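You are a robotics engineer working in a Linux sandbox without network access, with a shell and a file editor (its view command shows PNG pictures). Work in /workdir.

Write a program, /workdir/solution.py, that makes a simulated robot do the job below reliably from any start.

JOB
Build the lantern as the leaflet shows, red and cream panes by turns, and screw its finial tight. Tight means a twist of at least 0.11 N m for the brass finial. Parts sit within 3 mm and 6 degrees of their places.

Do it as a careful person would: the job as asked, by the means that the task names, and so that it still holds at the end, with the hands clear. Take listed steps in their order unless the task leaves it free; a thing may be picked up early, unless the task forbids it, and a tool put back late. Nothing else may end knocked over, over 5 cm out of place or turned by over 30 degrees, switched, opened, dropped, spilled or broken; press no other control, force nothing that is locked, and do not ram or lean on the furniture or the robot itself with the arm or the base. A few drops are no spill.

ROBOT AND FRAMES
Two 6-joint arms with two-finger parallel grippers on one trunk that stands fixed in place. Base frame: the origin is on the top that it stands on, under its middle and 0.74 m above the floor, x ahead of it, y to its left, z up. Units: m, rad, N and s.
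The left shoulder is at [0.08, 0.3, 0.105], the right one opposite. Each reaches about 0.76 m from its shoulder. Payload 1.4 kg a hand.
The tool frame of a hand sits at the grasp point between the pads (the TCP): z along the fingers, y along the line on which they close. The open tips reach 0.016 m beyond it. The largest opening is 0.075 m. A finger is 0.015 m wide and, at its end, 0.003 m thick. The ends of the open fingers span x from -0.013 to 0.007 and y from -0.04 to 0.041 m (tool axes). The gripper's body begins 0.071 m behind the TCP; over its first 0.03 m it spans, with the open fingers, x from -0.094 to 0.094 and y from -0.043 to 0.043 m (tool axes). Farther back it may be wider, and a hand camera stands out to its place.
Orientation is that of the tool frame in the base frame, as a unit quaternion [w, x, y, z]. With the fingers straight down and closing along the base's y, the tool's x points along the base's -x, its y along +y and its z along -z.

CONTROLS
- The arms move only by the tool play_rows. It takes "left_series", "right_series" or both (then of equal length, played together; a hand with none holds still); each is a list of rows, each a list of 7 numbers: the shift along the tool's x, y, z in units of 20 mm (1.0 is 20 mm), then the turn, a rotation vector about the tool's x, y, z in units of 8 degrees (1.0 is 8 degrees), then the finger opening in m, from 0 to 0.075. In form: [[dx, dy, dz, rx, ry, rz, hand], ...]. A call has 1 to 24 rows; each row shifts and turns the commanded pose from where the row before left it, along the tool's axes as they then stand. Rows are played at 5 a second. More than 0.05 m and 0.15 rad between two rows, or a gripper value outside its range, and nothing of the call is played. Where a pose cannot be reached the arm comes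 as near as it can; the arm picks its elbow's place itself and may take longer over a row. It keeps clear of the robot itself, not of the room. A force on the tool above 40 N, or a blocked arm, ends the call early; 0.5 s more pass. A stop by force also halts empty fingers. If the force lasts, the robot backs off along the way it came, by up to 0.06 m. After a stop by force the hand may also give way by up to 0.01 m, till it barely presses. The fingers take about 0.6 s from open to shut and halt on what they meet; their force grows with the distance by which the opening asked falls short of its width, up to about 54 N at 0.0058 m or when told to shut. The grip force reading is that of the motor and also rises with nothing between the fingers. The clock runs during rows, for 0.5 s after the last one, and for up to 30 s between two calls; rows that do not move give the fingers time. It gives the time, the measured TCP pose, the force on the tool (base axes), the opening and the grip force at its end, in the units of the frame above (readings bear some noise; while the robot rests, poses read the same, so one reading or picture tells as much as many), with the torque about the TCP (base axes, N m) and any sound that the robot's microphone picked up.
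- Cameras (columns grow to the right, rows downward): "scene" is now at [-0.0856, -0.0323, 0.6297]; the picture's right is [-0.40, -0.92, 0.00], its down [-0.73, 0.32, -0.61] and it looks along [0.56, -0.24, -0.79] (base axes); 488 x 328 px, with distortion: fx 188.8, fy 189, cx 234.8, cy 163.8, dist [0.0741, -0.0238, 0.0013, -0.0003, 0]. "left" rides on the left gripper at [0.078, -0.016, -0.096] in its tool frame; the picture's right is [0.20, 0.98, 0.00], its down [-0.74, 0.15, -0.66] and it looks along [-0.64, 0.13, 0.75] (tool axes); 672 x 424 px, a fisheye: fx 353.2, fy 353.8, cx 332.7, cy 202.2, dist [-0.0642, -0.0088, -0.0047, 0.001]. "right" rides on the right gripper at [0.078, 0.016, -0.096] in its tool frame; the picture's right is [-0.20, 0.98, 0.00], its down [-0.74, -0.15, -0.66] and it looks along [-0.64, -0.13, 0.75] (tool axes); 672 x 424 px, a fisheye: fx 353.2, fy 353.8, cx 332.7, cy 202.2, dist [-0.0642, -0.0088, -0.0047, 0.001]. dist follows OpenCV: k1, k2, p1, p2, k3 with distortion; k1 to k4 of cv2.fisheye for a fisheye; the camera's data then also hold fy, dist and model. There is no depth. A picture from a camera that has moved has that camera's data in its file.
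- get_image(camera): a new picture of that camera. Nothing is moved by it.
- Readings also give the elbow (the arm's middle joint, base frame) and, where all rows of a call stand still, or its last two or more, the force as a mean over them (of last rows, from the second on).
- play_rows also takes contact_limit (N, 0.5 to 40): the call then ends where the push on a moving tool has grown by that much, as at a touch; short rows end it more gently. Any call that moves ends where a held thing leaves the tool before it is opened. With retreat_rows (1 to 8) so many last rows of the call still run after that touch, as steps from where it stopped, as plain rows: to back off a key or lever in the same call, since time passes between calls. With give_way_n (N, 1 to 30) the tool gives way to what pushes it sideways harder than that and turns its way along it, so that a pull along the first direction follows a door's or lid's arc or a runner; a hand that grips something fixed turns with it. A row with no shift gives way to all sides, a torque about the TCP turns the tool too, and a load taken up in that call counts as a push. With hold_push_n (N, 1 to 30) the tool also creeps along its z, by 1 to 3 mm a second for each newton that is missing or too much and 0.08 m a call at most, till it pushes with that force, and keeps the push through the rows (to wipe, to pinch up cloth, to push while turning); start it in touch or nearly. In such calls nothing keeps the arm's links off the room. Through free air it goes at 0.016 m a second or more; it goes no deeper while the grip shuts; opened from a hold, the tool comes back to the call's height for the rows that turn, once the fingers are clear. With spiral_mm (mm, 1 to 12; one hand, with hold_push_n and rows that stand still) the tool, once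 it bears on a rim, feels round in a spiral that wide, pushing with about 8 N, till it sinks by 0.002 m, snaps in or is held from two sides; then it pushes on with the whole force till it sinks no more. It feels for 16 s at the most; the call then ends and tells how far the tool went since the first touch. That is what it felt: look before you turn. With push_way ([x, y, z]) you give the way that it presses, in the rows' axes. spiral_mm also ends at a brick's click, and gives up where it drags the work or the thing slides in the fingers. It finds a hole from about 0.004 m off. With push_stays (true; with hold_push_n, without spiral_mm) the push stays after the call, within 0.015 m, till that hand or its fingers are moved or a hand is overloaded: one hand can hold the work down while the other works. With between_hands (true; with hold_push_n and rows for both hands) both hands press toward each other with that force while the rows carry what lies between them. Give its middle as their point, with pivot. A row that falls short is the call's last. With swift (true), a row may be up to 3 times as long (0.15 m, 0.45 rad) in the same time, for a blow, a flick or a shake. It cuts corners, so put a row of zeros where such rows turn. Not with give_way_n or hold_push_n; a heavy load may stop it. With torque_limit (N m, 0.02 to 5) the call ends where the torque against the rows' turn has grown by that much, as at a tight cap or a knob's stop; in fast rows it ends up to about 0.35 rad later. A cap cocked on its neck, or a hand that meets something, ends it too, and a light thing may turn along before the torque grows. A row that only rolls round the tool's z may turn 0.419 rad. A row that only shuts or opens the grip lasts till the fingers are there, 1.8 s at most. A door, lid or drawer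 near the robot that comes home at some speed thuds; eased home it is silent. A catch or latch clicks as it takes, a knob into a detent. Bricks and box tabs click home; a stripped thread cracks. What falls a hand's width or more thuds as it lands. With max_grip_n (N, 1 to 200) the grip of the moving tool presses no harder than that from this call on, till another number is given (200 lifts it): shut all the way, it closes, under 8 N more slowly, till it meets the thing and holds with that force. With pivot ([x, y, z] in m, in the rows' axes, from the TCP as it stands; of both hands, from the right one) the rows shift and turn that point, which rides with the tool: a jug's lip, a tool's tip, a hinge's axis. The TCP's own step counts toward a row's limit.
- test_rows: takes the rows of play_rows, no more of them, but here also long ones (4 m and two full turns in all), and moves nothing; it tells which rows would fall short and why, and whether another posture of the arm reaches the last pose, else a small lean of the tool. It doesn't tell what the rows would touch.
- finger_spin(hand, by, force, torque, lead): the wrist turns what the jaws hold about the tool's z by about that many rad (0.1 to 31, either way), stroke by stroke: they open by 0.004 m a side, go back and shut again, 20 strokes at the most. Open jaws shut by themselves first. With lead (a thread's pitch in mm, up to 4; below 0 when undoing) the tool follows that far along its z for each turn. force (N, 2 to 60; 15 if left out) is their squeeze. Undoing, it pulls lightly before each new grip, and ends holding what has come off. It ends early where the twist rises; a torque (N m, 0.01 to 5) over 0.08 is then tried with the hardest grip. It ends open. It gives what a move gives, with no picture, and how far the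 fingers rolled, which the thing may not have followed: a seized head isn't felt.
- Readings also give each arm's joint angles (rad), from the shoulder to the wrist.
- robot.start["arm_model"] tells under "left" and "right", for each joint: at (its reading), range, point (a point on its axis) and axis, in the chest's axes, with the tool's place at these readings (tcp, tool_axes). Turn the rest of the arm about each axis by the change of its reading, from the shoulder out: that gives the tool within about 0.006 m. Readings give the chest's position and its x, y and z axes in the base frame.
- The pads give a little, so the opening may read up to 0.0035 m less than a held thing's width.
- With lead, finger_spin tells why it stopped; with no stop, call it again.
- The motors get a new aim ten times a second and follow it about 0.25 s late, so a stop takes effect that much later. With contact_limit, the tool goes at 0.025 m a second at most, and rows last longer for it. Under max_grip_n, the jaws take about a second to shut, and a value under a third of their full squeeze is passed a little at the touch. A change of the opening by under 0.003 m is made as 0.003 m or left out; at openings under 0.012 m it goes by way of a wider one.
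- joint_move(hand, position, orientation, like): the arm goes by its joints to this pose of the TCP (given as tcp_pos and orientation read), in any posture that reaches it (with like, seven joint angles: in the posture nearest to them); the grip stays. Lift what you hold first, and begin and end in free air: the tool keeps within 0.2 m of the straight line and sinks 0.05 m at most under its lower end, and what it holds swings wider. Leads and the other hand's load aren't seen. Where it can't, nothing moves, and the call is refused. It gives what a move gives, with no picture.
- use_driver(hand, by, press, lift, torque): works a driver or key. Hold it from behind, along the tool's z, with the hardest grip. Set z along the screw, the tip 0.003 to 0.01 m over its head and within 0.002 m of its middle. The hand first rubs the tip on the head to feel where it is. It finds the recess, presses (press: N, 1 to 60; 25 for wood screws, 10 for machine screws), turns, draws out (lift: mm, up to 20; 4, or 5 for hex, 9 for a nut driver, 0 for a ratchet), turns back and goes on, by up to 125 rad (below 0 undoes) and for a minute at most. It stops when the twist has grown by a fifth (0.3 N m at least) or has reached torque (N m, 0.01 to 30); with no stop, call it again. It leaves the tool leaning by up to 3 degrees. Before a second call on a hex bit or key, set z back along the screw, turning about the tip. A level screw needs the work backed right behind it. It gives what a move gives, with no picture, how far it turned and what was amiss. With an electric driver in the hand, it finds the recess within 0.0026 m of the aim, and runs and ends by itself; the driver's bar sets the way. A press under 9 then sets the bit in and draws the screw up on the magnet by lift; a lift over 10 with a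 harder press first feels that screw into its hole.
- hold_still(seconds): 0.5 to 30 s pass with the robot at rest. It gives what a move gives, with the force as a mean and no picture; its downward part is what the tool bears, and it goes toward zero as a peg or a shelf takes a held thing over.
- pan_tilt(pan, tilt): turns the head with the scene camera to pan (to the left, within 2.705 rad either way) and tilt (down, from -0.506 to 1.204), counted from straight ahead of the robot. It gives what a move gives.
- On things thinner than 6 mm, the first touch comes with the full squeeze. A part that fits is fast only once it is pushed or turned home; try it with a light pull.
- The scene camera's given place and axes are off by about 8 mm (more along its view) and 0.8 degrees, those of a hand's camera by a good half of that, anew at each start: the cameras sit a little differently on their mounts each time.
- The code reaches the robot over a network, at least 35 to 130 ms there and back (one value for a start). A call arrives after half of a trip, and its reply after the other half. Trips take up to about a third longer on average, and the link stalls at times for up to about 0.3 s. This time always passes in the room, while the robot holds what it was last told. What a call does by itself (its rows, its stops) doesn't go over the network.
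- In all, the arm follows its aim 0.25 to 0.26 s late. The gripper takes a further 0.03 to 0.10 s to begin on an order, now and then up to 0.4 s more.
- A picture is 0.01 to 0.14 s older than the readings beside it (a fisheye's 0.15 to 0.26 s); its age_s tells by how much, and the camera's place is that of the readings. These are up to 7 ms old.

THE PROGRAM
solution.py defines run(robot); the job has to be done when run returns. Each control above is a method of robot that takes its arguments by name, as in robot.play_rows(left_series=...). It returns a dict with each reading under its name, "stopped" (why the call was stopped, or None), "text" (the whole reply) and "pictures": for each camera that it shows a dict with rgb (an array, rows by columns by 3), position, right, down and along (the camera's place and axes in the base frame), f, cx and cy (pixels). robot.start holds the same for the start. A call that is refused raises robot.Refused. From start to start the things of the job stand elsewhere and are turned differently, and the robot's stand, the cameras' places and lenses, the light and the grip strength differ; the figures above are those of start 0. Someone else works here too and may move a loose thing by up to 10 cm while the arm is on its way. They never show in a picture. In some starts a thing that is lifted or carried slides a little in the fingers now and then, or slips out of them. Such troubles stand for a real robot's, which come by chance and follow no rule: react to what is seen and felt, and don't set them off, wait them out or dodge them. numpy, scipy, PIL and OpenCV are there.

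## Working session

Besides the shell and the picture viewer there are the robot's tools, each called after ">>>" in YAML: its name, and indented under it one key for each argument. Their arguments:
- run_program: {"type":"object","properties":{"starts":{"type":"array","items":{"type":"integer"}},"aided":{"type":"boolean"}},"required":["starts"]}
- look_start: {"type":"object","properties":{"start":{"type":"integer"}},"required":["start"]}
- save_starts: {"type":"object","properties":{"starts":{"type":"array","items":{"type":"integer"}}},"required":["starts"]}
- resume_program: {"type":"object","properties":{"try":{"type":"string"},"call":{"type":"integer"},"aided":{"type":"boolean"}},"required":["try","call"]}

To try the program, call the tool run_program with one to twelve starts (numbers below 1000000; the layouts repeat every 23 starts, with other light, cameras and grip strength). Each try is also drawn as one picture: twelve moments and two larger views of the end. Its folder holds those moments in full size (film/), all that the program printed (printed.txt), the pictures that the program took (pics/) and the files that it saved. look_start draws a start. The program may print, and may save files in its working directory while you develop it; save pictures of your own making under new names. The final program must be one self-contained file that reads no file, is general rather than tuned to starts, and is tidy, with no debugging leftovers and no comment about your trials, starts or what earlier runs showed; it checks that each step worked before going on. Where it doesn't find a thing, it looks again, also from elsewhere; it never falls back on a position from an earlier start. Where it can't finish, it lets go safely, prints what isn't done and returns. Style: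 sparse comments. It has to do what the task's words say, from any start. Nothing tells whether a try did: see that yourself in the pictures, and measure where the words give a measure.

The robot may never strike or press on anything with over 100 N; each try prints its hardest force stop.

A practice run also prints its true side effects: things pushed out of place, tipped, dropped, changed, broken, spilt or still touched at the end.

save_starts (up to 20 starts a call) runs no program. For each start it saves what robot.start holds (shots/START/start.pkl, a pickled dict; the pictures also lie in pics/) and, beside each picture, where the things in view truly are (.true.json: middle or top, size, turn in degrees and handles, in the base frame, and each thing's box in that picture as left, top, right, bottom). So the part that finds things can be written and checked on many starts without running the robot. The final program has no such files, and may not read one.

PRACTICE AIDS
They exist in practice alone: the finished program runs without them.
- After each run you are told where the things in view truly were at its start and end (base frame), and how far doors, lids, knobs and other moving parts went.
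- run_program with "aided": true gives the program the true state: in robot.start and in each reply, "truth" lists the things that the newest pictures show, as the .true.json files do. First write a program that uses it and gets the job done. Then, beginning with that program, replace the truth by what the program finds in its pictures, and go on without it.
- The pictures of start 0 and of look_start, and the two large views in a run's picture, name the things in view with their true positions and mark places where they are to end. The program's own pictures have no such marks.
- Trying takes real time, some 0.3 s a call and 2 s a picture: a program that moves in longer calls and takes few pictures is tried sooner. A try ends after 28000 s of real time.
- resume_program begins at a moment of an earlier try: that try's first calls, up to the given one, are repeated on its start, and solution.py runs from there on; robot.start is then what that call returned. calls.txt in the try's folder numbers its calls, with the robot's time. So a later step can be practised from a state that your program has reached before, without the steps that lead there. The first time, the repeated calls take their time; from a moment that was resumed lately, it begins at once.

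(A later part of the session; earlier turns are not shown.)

```bash
cd /workdir; ls; ls src dev tools runs; wc -l src/*.py dev/*.py; cat src/a_geom.py src/b_vision.py
```

```text
__pycache__
dev
pics
runs
shots
solution.py
src
start0
tools
view
dev:
e1.py
e2.py
e3.py
e4.py
e5.py
e6.py
hooks.py
lib0.py

runs:
004_start0
005_start0
006_start0
006_start3
007_start0
008_start0
009_start0
010_start0
010_start11
010_start15
010_start16
010_start17
010_start2
011_start16

src:
a_geom.py
b_vision.py
c_models.py
d_arm.py
e_find.py
f_plan.py

tools:
build.sh
cam.py
core.py
crop.py
fitbase0.py
kin.py
logm.py
mont.py
t1.py
t10.py
t11.py
t12.py
t13.py
t2.py
t3.py
t4.py
t5.py
t6.py
t7.py
t8.py
t9.py
  171 src/a_geom.py
  289 src/b_vision.py
  115 src/c_models.py
  156 src/d_arm.py
   48 src/e_find.py
  116 src/f_plan.py
   35 dev/e1.py
   36 dev/e2.py
   31 dev/e3.py
   23 dev/e4.py
   26 dev/e5.py
   10 dev/e6.py
   97 dev/hooks.py
   89 dev/lib0.py
 1242 total
"""Builds the table lantern: candle, six posts, red panes, cream panes, roof, finial.

The right hand does the work. Every part is placed by fitting a model of it to
pictures, since the arm's own readings are off by several millimetres and degrees.
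"""
import copy
import functools
import itertools

import cv2
import numpy as np
from scipy.optimize import least_squares
from scipy.spatial.transform import Rotation

MM = 1e-3
DEG = np.pi / 180
X, Y, Z = np.eye(3)


# ---------------------------------------------------------------- rigid motions

def unit(v):
    v = np.asarray(v, float)
    return v / (np.linalg.norm(v, axis=-1, keepdims=True) + 1e-15)


def length(v):
    return float(np.linalg.norm(v))


def skew(v):
    return np.array([[0, -v[2], v[1]], [v[2], 0, -v[0]], [-v[1], v[0], 0.0]])


def rot(v):
    a = length(v)
    if a < 1e-12:
        return np.eye(3)
    k = skew(np.asarray(v) / a)
    return np.eye(3) + np.sin(a) * k + (1 - np.cos(a)) * k @ k


def rotvec(r):
    return Rotation.from_matrix(r[:3, :3]).as_rotvec()


def pose(p=(0, 0, 0), r=None):
    t = np.eye(4)
    t[:3, 3] = p
    if r is not None:
        t[:3, :3] = r
    return t


def flat(x, y, yaw=0.0, z=0.0):
    return pose((x, y, z), rot(Z * yaw))


def inv(t):
    return pose(-t[:3, :3].T @ t[:3, 3], t[:3, :3].T)


def apply(t, points):
    return np.asarray(points) @ t[:3, :3].T + t[:3, 3]


def shifted(t, d):
    return pose(d) @ t


def nudged(t, d):
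    """The pose shifted by d[:3] and turned by d[3:], in its own axes."""
    return t @ pose(d[:3], rot(d[3:]))


def gap(a, b):
    """The nudge that takes pose a to pose b."""
    d = inv(a) @ b
    return np.r_[d[:3, 3], rotvec(d)]


def turned(t, v, about):
    return pose(about) @ pose(r=rot(v)) @ pose(-np.asarray(about)) @ t


def swing(a, b):
    """The smallest turn that takes direction a to direction b."""
    axis = np.cross(a, b)
    return unit(axis) * np.arctan2(length(axis), np.dot(a, b))


def wrap(a, period=2 * np.pi):
    return (a + period / 2) % period - period / 2


def heading(v):
    return float(np.arctan2(v[1], v[0]))


def bearing(a):
    return np.array([np.cos(a), np.sin(a), 0.0])


def lean(t):
    return float(np.arccos(np.clip(t[2, 2], -1, 1)))


def hand_axes(yaw, tilt=0.0):
    """Fingers down, then tilted towards the heading yaw; the camera is behind."""
    return rot(Z * yaw) @ rot(-Y * tilt) @ np.diag([-1.0, 1.0, -1.0])


# ---------------------------------------------------------------- arm kinematics

JOINT_RANGE = np.array([[-2.583, 3.019], [-1.536, 2.059], [0.035, 3.054],
                        [-1.536, 1.536], [0.035, 3.107], [-2.059, 2.059]])
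SIGN = {"right": 1.0, "left": -1.0}
UPPER_ARM, FOREARM, WRIST = 0.264, np.array([-0.06, 0.0, 0.245]), 0.074
HAND = np.array([0.044, 0.0, 0.1663])


def shoulder(side):
    return np.array([0.06, -0.3 * SIGN[side], 0.105])


def chain(side, q):
    """The tool's pose, a point on each joint's axis, and the axes."""
    s = SIGN[side]
    r1 = rot(Z * s * q[0])
    p1 = shoulder(side)
    p2 = p1 + r1[:, 0] * 0.02
    p3 = p2 + r1 @ rot(Y * q[1])[:, 2] * UPPER_ARM
    p4 = p3 + r1 @ rot(Y * (q[1] + q[2])) @ FOREARM
    r4 = r1 @ rot(Y * (q[1] + q[2] + q[3]))
    p5 = p4 + r4[:, 2] * WRIST
    r6 = r4 @ rot(X * s * (q[4] - np.pi / 2)) @ rot(Z * s * q[5])
    axes = np.array([s * Z, r1[:, 1], r1[:, 1], r1[:, 1], s * r4[:, 0], s * r6[:, 2]])
    return pose(p5 + r6 @ HAND, r6), np.array([p1, p2, p3, p4, p5, p5]), axes


def forward(side, q):
    return chain(side, q)[0]


def inverse(side, t):
    """Joint angles for a tool pose, and how far they stay within their ranges."""
    s = SIGN[side]
    w = t[:3, 3] - t[:3, :3] @ HAND - shoulder(side)
    a = heading(w)
    m = rot(-Z * a) @ t[:3, :3]
    sway = np.arcsin(np.clip(m[1, 2], -1, 1))
    pitch = np.arctan2(m[0, 2], m[2, 2]) % (2 * np.pi)
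    roll = heading(((rot(Y * pitch) @ rot(-X * sway)).T @ m)[:, 0])
    u = np.hypot(w[0], w[1]) - 0.02 - WRIST * np.sin(pitch)
    v = w[2] - WRIST * np.cos(pitch)
    fore = length(FOREARM)
    c = (u * u + v * v - UPPER_ARM ** 2 - fore ** 2) / (2 * UPPER_ARM * fore)
    bend = np.arccos(np.clip(c, -1, 1))
    q2 = np.arctan2(u, v) - np.arctan2(fore * np.sin(bend), UPPER_ARM + fore * np.cos(bend))
    q3 = bend + np.arctan2(-FOREARM[0], FOREARM[2])
    q = np.array([s * a, q2, q3, pitch - q2 - q3, np.pi / 2 - s * sway, s * roll])
    room = min((q - JOINT_RANGE[:, 0]).min(), (JOINT_RANGE[:, 1] - q).min(), 2 * (0.96 - c))
    return q, room


def bearing_from(side, p):
    return heading(np.asarray(p)[:2] - shoulder(side)[:2])


def radius_from(side, p):
    return length(np.asarray(p)[:2] - shoulder(side)[:2])


# ---------------------------------------------------------------- pictures

def ramp(x, low, high):
    return np.clip((x - low) / (high - low), 0, 1)


# By the log of red over green, the log of green over blue, and the brightness.
TINTS = {
    "wood": lambda u, v, b: ramp(u, 0.33, 0.47),
    "brass": lambda u, v, b: ramp(v - u, 0.25, 0.5) * ramp(b, 20, 35),
    "white": lambda u, v, b: ramp(u + v, 0.34, 0.24) * ramp(b, 45, 70),
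    "red": lambda u, v, b: ramp(u - v, 0.55, 0.8),
}


class Picture:
    def __init__(self, data):
        self.rgb = np.asarray(data["rgb"], np.float32)
        self.soft = cv2.GaussianBlur(self.rgb, (0, 0), 0.6)
        u, _, v = np.linalg.svd(np.array([data["right"], data["down"], data["along"]], float).T)
        self.read = pose(data["position"], u @ v)
        self.pose = self.read
        self.f = np.array([data["f"], data.get("fy", data["f"])], float)
        self.c = np.array([data["cx"], data["cy"]], float)
        self.k = np.r_[np.asarray(data.get("dist", []), float), np.zeros(5)][:5]
        self.fisheye = data.get("model") == "fisheye"
        self.size = np.array(self.rgb.shape[1::-1])
        self.blind = np.zeros(self.rgb.shape[:2], np.uint8)
        self.tints = {}

    def tint(self, name):
        """How much each pixel looks like a material, from 0 to 1."""
        if name not in self.tints:
            r, g, b = np.moveaxis(np.log(self.soft + 4), -1, 0)
            self.tints[name] = TINTS[name](r - g, g - b, self.soft.max(2)).astype(np.float32)
        return self.tints[name]

    def pixels(self, c):
        """Pixels of points given in the camera's axes."""
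        k = self.k
        if self.fisheye:
            r = np.hypot(c[..., 0], c[..., 1]) + 1e-12
            t = np.minimum(np.arctan2(r, c[..., 2]), 1.35)
            s = t * t
            m = c[..., :2] * (t * (1 + s * (k[0] + s * (k[1] + s * (k[2] + s * k[3])))) / r)[..., None]
        else:
            x, y = (c[..., i] / np.maximum(c[..., 2], 1e-3) for i in (0, 1))
            s = np.minimum(x * x + y * y, 3.0)
            g = 1 + s * (k[0] + s * (k[1] + s * k[4]))
            m = np.stack([x * g + 2 * k[2] * x * y + k[3] * (s + 2 * x * x),
                          y * g + 2 * k[3] * x * y + k[2] * (s + 2 * y * y)], -1)
        return m * self.f + self.c

    def project(self, points):
        return self.pixels(apply(inv(self.pose), points))

    def rays(self, uv):
        """Unit rays through pixels, in the camera's axes."""
        uv = np.asarray(uv, float)
        m = (uv - self.c) / self.f
        for _ in range(25):
            if self.fisheye:
                t = np.linalg.norm(m, axis=-1, keepdims=True)
                c = np.concatenate([unit(m) * np.sin(t), np.cos(t)], -1)
            else:
                c = unit(np.concatenate([m, np.ones_like(m[..., :1])], -1))
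            m = m + 0.8 * (uv - self.pixels(c)) / self.f
        return c

    def on_level(self, uv, z):
        d = self.rays(uv) @ self.pose[:3, :3].T
        return self.pose[:3, 3] + d * ((z - self.pose[2, 3]) / np.minimum(d[..., 2], -1e-3))[..., None]

    def usable(self, uv, border=4):
        inside = ((uv > border) & (uv < self.size - 1 - border)).all(-1)
        if self.fisheye:
            inside &= np.linalg.norm(uv - self.c, axis=-1) < 0.49 * self.size[0]
        i = np.clip(np.rint(uv), 0, self.size - 1).astype(int)
        return inside & (self.blind[i[..., 1], i[..., 0]] == 0)

    def sample(self, uv, image=None):
        image = self.soft if image is None else image
        m = np.ascontiguousarray(uv, np.float32).reshape(-1, 2)
        count = len(m)
        m = np.vstack([m, np.zeros((-count % 512 + 512, 2), np.float32)]).reshape(-1, 512, 2)
        out = cv2.remap(image, m, None, cv2.INTER_LINEAR, borderMode=cv2.BORDER_REPLICATE)
        return out.reshape((-1,) + image.shape[2:])[:count].reshape(uv.shape[:-1] + image.shape[2:])


# ---------------------------------------------------------------- models and their fit

# Colour steps across an edge, seen from its inner side to its outer side.
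BRIGHTER = np.array([0.33, 0.33, 0.33])
GREENER = np.array([0.0, 1.0, 0.0])
TO_BRASS = np.array([-0.1, 1.2, -0.6])
ANY = np.zeros(3)


class Model:
    """Edges to look for, and convex solids that hide them."""

    def __init__(self):
        self.marks = np.zeros((0, 13))
        self.rounds = []
        self.solids = []

    def add(self, points, along, outward, step, tag):
        n = len(points)
        rows = [np.broadcast_to(a, (n, 3)) for a in (points, along, outward, step)]
        self.marks = np.vstack([self.marks, np.hstack(rows + [np.full((n, 1), tag)])])

    def line(self, a, b, outward, step, count, tag=0):
        a, b = np.asarray(a, float), np.asarray(b, float)
        t = (np.arange(count)[:, None] + 0.5) / count
        self.add(a + (b - a) * t, unit(b - a), outward, step, tag)

    def circle(self, centre, r, step, count, tag=0):
        a = np.arange(count) * 2 * np.pi / count
        out = np.c_[np.cos(a), np.sin(a), 0 * a]
        self.add(np.asarray(centre) + r * out, np.cross(Z, out), out, step, tag)

    def round(self, centre, r0, z0, r1, z1, step, count, tag=0):
        """The outline of a cone or cylinder about an upright axis."""
        t = (np.arange(count) + 0.5) / count
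        self.rounds.append((np.asarray(centre, float), r0 + (r1 - r0) * t, z0 + (z1 - z0) * t,
                            (r1 - r0) / (z1 - z0), step, tag))

    def prism(self, centre, r0, z0, r1, z1, sides=12):
        a = (np.arange(sides) + 0.5) * 2 * np.pi / sides
        c = np.cos(np.pi / sides)
        slope = (r1 - r0) / (z1 - z0) * c
        n = np.c_[np.cos(a), np.sin(a), np.full(sides, -slope)]
        walls = np.c_[n, n[:, :2] @ np.asarray(centre)[:2] + r0 * c - slope * z0] / np.hypot(1, slope)
        self.solids.append(np.vstack([walls, [0, 0, 1, z1], [0, 0, -1, -z0]]))

    def box(self, low, high, t=np.eye(4)):
        planes = np.c_[np.vstack([np.eye(3), -np.eye(3)]), np.r_[high, -np.asarray(low)]]
        self.solids.append(moved_solid(planes, t))

    def include(self, other, t):
        m = other.marks.copy()
        m[:, :3] = apply(t, m[:, :3])
        m[:, 3:6] = m[:, 3:6] @ t[:3, :3].T
        m[:, 6:9] = m[:, 6:9] @ t[:3, :3].T
        self.marks = np.vstack([self.marks, m])
        self.rounds += [(apply(t, c * [1, 1, 0]), r, z + t[2, 3], *rest) for c, r, z, *rest in other.rounds]
        self.solids += [moved_solid(s, t) for s in other.solids]
        return self

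    def seen_from(self, eye):
        rows = [self.marks]
        for centre, r, z, slope, step, tag in self.rounds:
            d = eye[:2] - centre[:2]
            c = (r + slope * (eye[2] - z)) / max(length(d), 1e-6)
            ok = np.abs(c) < 0.95
            for sign in (-1, 1):
                a = heading(d) + sign * np.arccos(c[ok])
                out = np.c_[np.cos(a), np.sin(a), 0 * a]
                points = np.c_[centre[:2] + out[:, :2] * r[ok, None], z[ok]]
                rows.append(np.hstack([points, unit(Z + slope * out), out,
                                       np.tile(np.r_[step, tag], (len(a), 1))]))
        return np.vstack(rows)


def moved_solid(planes, t):
    n = planes[:, :3] @ t[:3, :3].T
    return np.c_[n, planes[:, 3] + n @ t[:3, 3]]


def hidden(points, eye, solids, grow=-0.0003):
    out = np.zeros(len(points), bool)
    d = eye - points
    for s in solids:
        k = d @ s[:, :3].T
        k[np.abs(k) < 1e-12] = 1e-12
        t = (s[:, 3] + grow - points @ s[:, :3].T) / k
        out |= np.where(k < 0, t, 0).max(1).clip(0) < np.where(k > 0, t, 1).min(1).clip(None, 1)
    return out


def find_edges(pic, uv, normal, step, reach):
    """For each mark the offset along its normal of the best colour step, and its strength."""
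    s = np.arange(-reach - 1.5, reach + 1.51, 0.5)
    along = normal[:, ::-1] * [1, -1]
    grid = (uv[:, None, None] + normal[:, None, None] * s[None, :, None, None]
            + along[:, None, None] * np.array([-1.2, 0, 1.2])[None, None, :, None])
    v = pic.sample(grid).mean(2)
    rise = v[:, 4:] - v[:, :-4]
    signed = np.abs(step).sum(1) > 0
    g = np.where(signed[:, None], (rise * step[:, None]).sum(2), np.linalg.norm(rise, axis=2) * 0.6)
    s = s[2:-2]
    peak = np.zeros_like(g, bool)
    peak[:, 1:-1] = (g[:, 1:-1] >= g[:, :-2]) & (g[:, 1:-1] > g[:, 2:])
    strength = g / (6 + 0.1 * v[:, 2:-2].mean(2))
    merit = np.where(peak, np.tanh(np.maximum(strength, 0) / 2.5) * np.exp(-0.5 * (s / (0.9 * reach)) ** 2), 0)
    k = merit.argmax(1).clip(1, len(s) - 2)
    i = np.arange(len(uv))
    a, b, c = g[i, k - 1], g[i, k], g[i, k + 1]
    fine = np.clip(0.5 * (a - c) / np.minimum(a - 2 * b + c, -1e-6), -0.5, 0.5)
    return s[k] + 0.5 * fine, np.where(merit[i, k] > 0, strength[i, k], 0)


class Fit:
    """A model's pose in the base frame, with what the edges tell about it (own axes)."""

    def __init__(self, t, info, pull, match, seen, marks, hits):
        self.pose, self.info, self.pull = t, info, pull
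        self.match, self.seen = match, seen
        self.marks, self.hits = marks, hits

    def share(self, tag):
        mine = self.marks[:, 12] == tag
        return float(self.hits[mine].mean()) if mine.sum() >= 3 else 0.0


def outline(pic, model, t, others=()):
    """The marks of a model that a picture should show."""
    to_cam = inv(pic.pose) @ t
    eye = inv(to_cam)[:3, 3]
    marks = model.seen_from(eye)
    marks = marks[pic.usable(pic.pixels(apply(to_cam, marks[:, :3])))]
    marks = marks[~hidden(marks[:, :3], eye, model.solids)]
    if len(others) and len(marks):
        marks = marks[~hidden(apply(t, marks[:, :3]), pic.pose[:3, 3], others, 0.0015)]
    return marks


def edge_rows(pic, marks, t, reach):
    to_cam = inv(pic.pose) @ t
    r = to_cam[:3, :3]
    c = apply(to_cam, marks[:, :3])
    uv = pic.pixels(c)
    slope = np.stack([(pic.pixels(c + 1e-5 * r[:, i]) - uv) / 1e-5 for i in range(3)], -1)
    normal = unit(np.einsum("nij,nj->ni", slope, marks[:, 3:6]))[:, ::-1] * [1, -1]
    side = np.einsum("ni,nij,nj->n", normal, slope, marks[:, 6:9])
    normal = normal * np.where(side < 0, -1, 1)[:, None]
    offset, strength = find_edges(pic, uv, normal, marks[:, 9:12], reach)
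    g = np.einsum("ni,nij->nj", normal, slope)
    return np.hstack([g, np.cross(marks[:, :3], g)]), offset, strength


def fit(pics, model, guess, spread, reaches=(4, 3, 2, 2, 1.5), others=(), start=None):
    """Fits a model to the edges in pictures; spread is the guess's 6 x 6 covariance or deviations."""
    pics = pics if isinstance(pics, (list, tuple)) else [pics]
    spread = np.asarray(spread, float)
    prior = np.linalg.inv(spread if spread.ndim == 2 else np.diag(spread ** 2 + 1e-14))
    t = guess if start is None else start
    for n, reach in enumerate(reaches):
        if n % 2 == 0:
            marks = [outline(p, model, t, others) for p in pics]
        rows = [edge_rows(p, m, t, reach) for p, m in zip(pics, marks) if len(m)]
        if not rows:
            return Fit(t, np.zeros((6, 6)), np.zeros(6), 0.0, 0, np.zeros((0, 13)), np.zeros(0, bool))
        jac, offset, strength = (np.concatenate(a) for a in zip(*rows))
        trust = np.clip((strength - 0.35) / 1.2, 0, 1) / 0.6 ** 2
        d = np.zeros(6)
        for scale in np.geomspace(reach, max(0.5, 0.25 * reach), 5):
            w = trust / (1 + ((offset - jac @ d) / scale) ** 2) ** 2
            info = jac.T @ (jac * w[:, None])
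            d = np.linalg.solve(info + prior, jac.T @ (w * offset) + prior @ gap(t, guess))
        t = nudged(t, d)
    miss = offset - jac @ d
    hits = (np.abs(miss) < 0.8) & (strength > 0.6)
    return Fit(t, info, jac.T @ (w * miss), float(hits.mean()), len(hits), np.vstack(marks), hits)


def sweep(pic, model, poses, blur=2.0, others=(), around=None):
    """How well the model's edges meet the picture's at each of many nearby poses."""
    around = poses[len(poses) // 2] if around is None else around
    marks = outline(pic, model, around, others)
    if len(marks) < 8:
        return np.zeros(len(poses))
    marks = marks[::max(1, len(marks) // 160)]
    image = cv2.GaussianBlur(pic.rgb, (0, 0), blur * 0.6)
    to_cam = inv(pic.pose)
    base = apply(to_cam @ around, marks[:, :3])
    r = (to_cam @ around)[:3, :3]
    uv = pic.pixels(base)
    normal = unit(pic.pixels(base + 1e-5 * marks[:, 3:6] @ r.T) - uv)[:, ::-1] * [1, -1]
    side = ((pic.pixels(base + 1e-5 * marks[:, 6:9] @ r.T) - uv) * normal).sum(1)
    normal = normal * np.where(side < 0, -blur, blur)[:, None] * 0.75
    t = to_cam @ np.asarray(poses)
    uv = pic.pixels(np.einsum("kij,nj->kni", t[:, :3, :3], marks[:, :3]) + t[:, None, :3, 3])
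    a, b = pic.sample(uv - normal, image), pic.sample(uv + normal, image)
    signed = np.abs(marks[:, 9:12]).sum(1) > 0
    g = np.where(signed, ((b - a) * marks[:, 9:12]).sum(2), 0.4 * np.linalg.norm(b - a, axis=2))
    return (np.tanh(g / (12 + 0.1 * (a + b).mean(2))) * pic.usable(uv)).mean(1)
```

```bash
cd /workdir; cat src/c_models.py src/d_arm.py
```

```text
# ---------------------------------------------------------------- the parts

BASE_R, SOCKET_R, SOCKET_TOP, FLOOR, RING_TOP = 0.0919, 0.072, 0.031, 0.019, 0.028
SLOT_R = SOCKET_R * np.cos(30 * DEG)
RING, HOLE = 1, 2


def socket_place(k):
    return flat(0, 0, k * 60 * DEG) @ pose((SOCKET_R, 0, FLOOR))


def slot_place(k):
    """x points outwards, through the pane."""
    return flat(0, 0, (k * 60 + 30) * DEG) @ pose((SLOT_R, 0, FLOOR))


def make_base():
    m = Model()
    m.circle((0, 0, RING_TOP), 0.0192, TO_BRASS, 36, RING)
    m.circle((0, 0, RING_TOP), 0.0231, -TO_BRASS, 36, RING)
    m.prism((0, 0), BASE_R, 0, BASE_R, 0.007, 6)
    m.prism((0, 0), 0.086, 0, 0.086, FLOOR, 6)
    for k in range(6):
        c = socket_place(k)[:3, 3] * [1, 1, 0]
        m.circle(c + SOCKET_TOP * Z, 0.0040, BRIGHTER, 12, HOLE)
        m.circle(c + SOCKET_TOP * Z, 0.009, ANY, 14)
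        m.prism(c, 0.009, 0, 0.009, SOCKET_TOP)
        t = slot_place(k)
        top = SOCKET_TOP - FLOOR - 0.0002
        for s in (-1, 1):
            ends = np.array([[0, -0.025, top], [0, 0.025, top]])
            m.line(*apply(t, ends + X * s * 0.003), t[:3, 0] * s, BRIGHTER, 7)
            m.line(*apply(t, ends + X * s * 0.00625), t[:3, 0] * s, ANY, 6)
            m.box((s * 0.0046 - 0.0016, -0.027, 0), (s * 0.0046 + 0.0016, 0.027, top), t)
        a, b = bearing(k * 60 * DEG), bearing((k + 1) * 60 * DEG)
        for r, z, step in ((BASE_R, 0.0008, GREENER), (BASE_R, 0.007, ANY), (0.0865, FLOOR, ANY)):
            m.line(a * r + z * Z, b * r + z * Z, t[:3, 0] - (z < 0.001) * Z, step, 8)
    return m


# A finger in the tool's axes: z, then the x of its slanted edge and its thickness.
FINGER = np.array([[0.016, -0.005, 0.0027], [0.007, -0.0115, 0.0047], [-0.0105, -0.028, 0.008],
                   [-0.023, -0.040, 0.013], [-0.036, -0.062, 0.019], [-0.056, -0.094, 0.027],
                   [-0.066, -0.094, 0.027]])
FINGER_BACK = 0.007


def finger_corners(opening, s):
    return np.array([[[x, s * (opening / 2 + y), z] for x in (FINGER_BACK, edge) for y in (0, thick)]
                     for z, edge, thick in FINGER])


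def blind_out_hand(pic, tool, opening, margin):
    """Marks the pixels that the hand itself covers."""
    parts = [np.array([[x, y, -0.06] for x in np.linspace(-0.094, 0.012, 6) for y in np.linspace(-0.07, 0.07, 9)]
                      + [[0.012, y, -0.1] for y in np.linspace(-0.07, 0.07, 9)])]
    for s in (-1, 1):
        c = finger_corners(opening, s)
        parts += [np.vstack(pair) for pair in zip(c, c[1:])]
    pic.blind[:] = 0
    for points in parts:
        cv2.fillConvexPoly(pic.blind, cv2.convexHull(np.rint(pic.project(apply(tool, points))).astype(np.int32)), 1)
    pic.blind = cv2.dilate(pic.blind, cv2.getStructuringElement(cv2.MORPH_ELLIPSE, (2 * margin + 1,) * 2))


def make_fingers(opening):
    m = Model()
    for s in (-1, 1):
        c = finger_corners(opening, s)
        for i, count in ((0, 5), (1, 8), (2, 5), (3, 5)):
            m.line(c[i, 1], c[i + 1, 1], s * Y, ANY, count)
        m.line(c[0, 0], c[0, 1], Z, ANY, 3)
        for i, count in ((0, 4), (1, 8)):
            m.line(c[i, 2], c[i + 1, 2], -s * Y, ANY, count)
    return m


def make_post():
    m = Model()
    m.prism((0, 0), POST_R, 0, POST_R, POST_LENGTH, 8)
    return m


def make_pane():
    m = Model()
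    m.box((-PANE[0] / 2, -PANE[1] / 2, 0), (PANE[0] / 2, PANE[1] / 2, PANE[2]))
    return m


def make_candle():
    m = Model()
    m.prism((0, 0), 0.019, 0, 0.019, 0.066)
    return m


def make_roof():
    m = Model()
    m.prism((0, 0), 0.092, 0, 0.092, 0.02, 6)
    m.prism((0, 0), 0.092, 0.02, 0.015, 0.045, 6)
    m.prism((0, 0), 0.013, 0, 0.013, 0.068)
    return m


def make_finial():
    m = Model()
    m.prism((0, 0), 0.013, 0, 0.013, 0.041)
    return m


POST_R, POST_LENGTH = 0.0065, 0.146
PANE = np.array([0.005, 0.052, 0.132])
BASE, POST, CANDLE, ROOF, FINIAL = make_base(), make_post(), make_candle(), make_roof(), make_finial()
RED = CREAM = make_pane()


# ---------------------------------------------------------------- the arm

class Trouble(Exception):
    """A step did not come off."""


CAMERA = {"right": pose((0.0783, 0.0162, -0.0965), rot([-0.5155, -0.632, 1.6894])),
          "left": pose((0.0783, -0.0162, -0.0965), rot([-0.5994, -0.4882, 1.3036]))}
DEAD_BAND = np.array([0.35, 0.9, 1.0, 0.82, 0.72, 0.9]) * DEG
BACKLASH = np.array([0.17, 0.07, 0.02, 0.07, 0.1, 0.18]) * DEG
SAG = np.array([0.0, 1.6, -1.6, 5.0, 3.5, 0.0]) * DEG
STIFFNESS = np.array([80.0, 80.0, 80.0, 10.0, 10.0, 10.0])
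OPEN = 0.075


def jacobian(side, q, point=None):
    t, points, axes = chain(side, q)
    return np.vstack([np.cross(axes, (t[:3, 3] if point is None else point) - points).T, axes.T])


class Arm:
    """One arm, with the difference between its motors' readings and its true pose."""

    def __init__(self, robot, side):
        self.robot, self.side = robot, side
        self.errors = np.zeros(12)
        self.slack = np.zeros(6)
        self.bias = np.zeros(6)
        self.q = None
        self.read(robot.start)
        self.aim = None
        self.opening = OPEN

    def read(self, reply):
        get = lambda name: np.array(reply[f"{self.side}_{name}"], float)
        q = get("joint angles")[[0, 1, 3, 4, 5, 6]]
        if self.q is not None:
            self.slack = np.clip(self.slack - (q - self.q), -BACKLASH, BACKLASH)
        self.q, self.reply = q, reply
        self.force, self.torque = get("contact_force"), get("torque")
        self.width = float(get("gripper_width"))

    def links(self, q, slack=0.0, errors=None):
        errors = self.errors if errors is None else errors
        return q + errors[:6] + slack - SAG * jacobian(self.side, q)[2]

    def mount(self, errors=None):
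        return nudged(CAMERA[self.side], (self.errors if errors is None else errors)[6:])

    @property
    def tool(self):
        return forward(self.side, self.links(self.q, self.slack))

    def motors(self, tool):
        """Motor angles for a true tool pose, and how far they stay within their ranges."""
        links, room = inverse(self.side, tool)
        q = 2 * links - self.links(links)
        return q, min(room + 0.1, (q - JOINT_RANGE[:, 0]).min(), (JOINT_RANGE[:, 1] - q).min())

    def picture(self, margin=5):
        pic = Picture(self.robot.get_image(camera=self.side)["pictures"][self.side])
        pic.q, pic.slack, pic.width = self.q, self.slack, self.width
        self.place(pic, margin)
        return pic

    def place(self, pic, margin=5):
        pic.tool = forward(self.side, self.links(pic.q, pic.slack))
        pic.pose = pic.tool @ self.mount()
        blind_out_hand(pic, pic.tool, pic.width, margin)

    def sync(self):
        """Makes the commanded pose known again."""
        q = np.clip(self.q, JOINT_RANGE[:, 0] + 0.01, JOINT_RANGE[:, 1] - 0.01)
        t = forward(self.side, q)
        x, y, z, w = Rotation.from_matrix(t[:3, :3]).as_quat()
        self.read(self.robot.joint_move(hand=self.side, position=t[:3, 3].tolist(), orientation=[w, x, y, z],
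                                        like=np.insert(q, 2, 0.0).tolist()))
        self.aim = q

    def play(self, aims, pace=1.0, rest=3, **options):
        """Leads the command through motor angles, in rows as long as the pace allows."""
        if self.aim is None:
            self.sync()
        rows, q, last = [], self.aim, forward(self.side, self.aim)
        for aim in aims:
            aim = np.clip(aim, JOINT_RANGE[:, 0] + 0.002, JOINT_RANGE[:, 1] - 0.002)
            marks = [forward(self.side, q + (aim - q) * k / 4) for k in range(5)]
            steps = np.array([gap(a, b) for a, b in zip(marks, marks[1:])]) * 4
            count = int(np.ceil(max(np.linalg.norm(steps[:, :3], axis=1).max() / 0.04,
                                    np.linalg.norm(steps[:, 3:], axis=1).max() / 0.135, 1e-6) / pace))
            for k in range(count):
                t = forward(self.side, q + (aim - q) * (k + 1) / count)
                d = gap(last, t)
                rows.append([*(d[:3] / 0.02), *(d[3:] / (8 * DEG)), self.opening])
                last = t
            q = aim
        rows += [[0.0] * 6 + [self.opening]] * rest
        self.aim = q
        for k in range(0, len(rows), 24):
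            series = {f"{self.side}_series": [[float(v) for v in row] for row in rows[k:k + 24]]}
            self.read(self.robot.play_rows(**series, **options))
            if self.reply["stopped"] or "out of reach" in self.reply["text"]:
                self.aim = None
                return False
        return True

    def lead(self, path, extra=0.0):
        """Commands that make the sticky joints follow motor angles."""
        aims, last, side = [], self.q, np.zeros(6)
        for q in path:
            moves = np.abs(q - last) > 0.08 * DEG
            side = np.where(moves, np.sign(q - last), side)
            last = np.where(moves, q, last)
            aims.append(q + side * DEAD_BAND + self.bias + extra)
        return aims

    def follow(self, path, pace=1.0, **options):
        return self.play(self.lead(path), pace, **options)

    def slide(self, tool, step=0.01, **options):
        """Goes to a tool pose in a straight line."""
        return self.follow([self.motors(t)[0] for t in between(self.tool, tool, step)], **options)

    def grip(self, opening, **options):
        self.opening = opening
        self.play([], **options)
        return self.width


def between(a, b, step):
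    d = gap(a, b)
    count = int(np.ceil(max(length(d[:3]), 0.15 * length(d[3:]), 1e-6) / step))
    return [nudged(a, d * (k + 1) / count) for k in range(count)]


def calibrate(arm, sights, fingers):
    """Fits the arm's errors to (picture, base in the camera, its covariance) sights; gives the base's pose."""
    usual = np.r_[np.full(6, 2.0 * DEG), np.full(3, 5 * MM), np.full(3, 0.7 * DEG)]
    usual[0] = 0.05 * DEG
    base = sights[0][0].pose @ sights[0][1]
    weights = [np.linalg.inv(np.linalg.cholesky(c + np.diag([0.5 * MM] * 3 + [0.12 * DEG] * 3) ** 2))
               for _, _, c in sights]

    def misses(x):
        mount, placed = arm.mount(x[:12]), nudged(base, x[12:])
        rows = [w @ gap(inv(forward(arm.side, arm.links(p.q, p.slack, x[:12])) @ mount) @ placed, seen)
                for (p, seen, _), w in zip(sights, weights)]
        rows = [r / (1 + r @ r / 16) ** 0.25 for r in rows]
        rows += [gap(mount, seen) / np.r_[[1.0 * MM] * 3, [0.6 * DEG] * 3] for seen in fingers]
        return np.concatenate(rows + [x[:12] / usual, placed[:2, 2] / (0.4 * DEG), [placed[2, 3] / (4 * MM)]])

    x = least_squares(misses, np.r_[arm.errors, np.zeros(6)], x_scale=0.01).x
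    arm.errors = x[:12]
    return nudged(base, x[12:])
```

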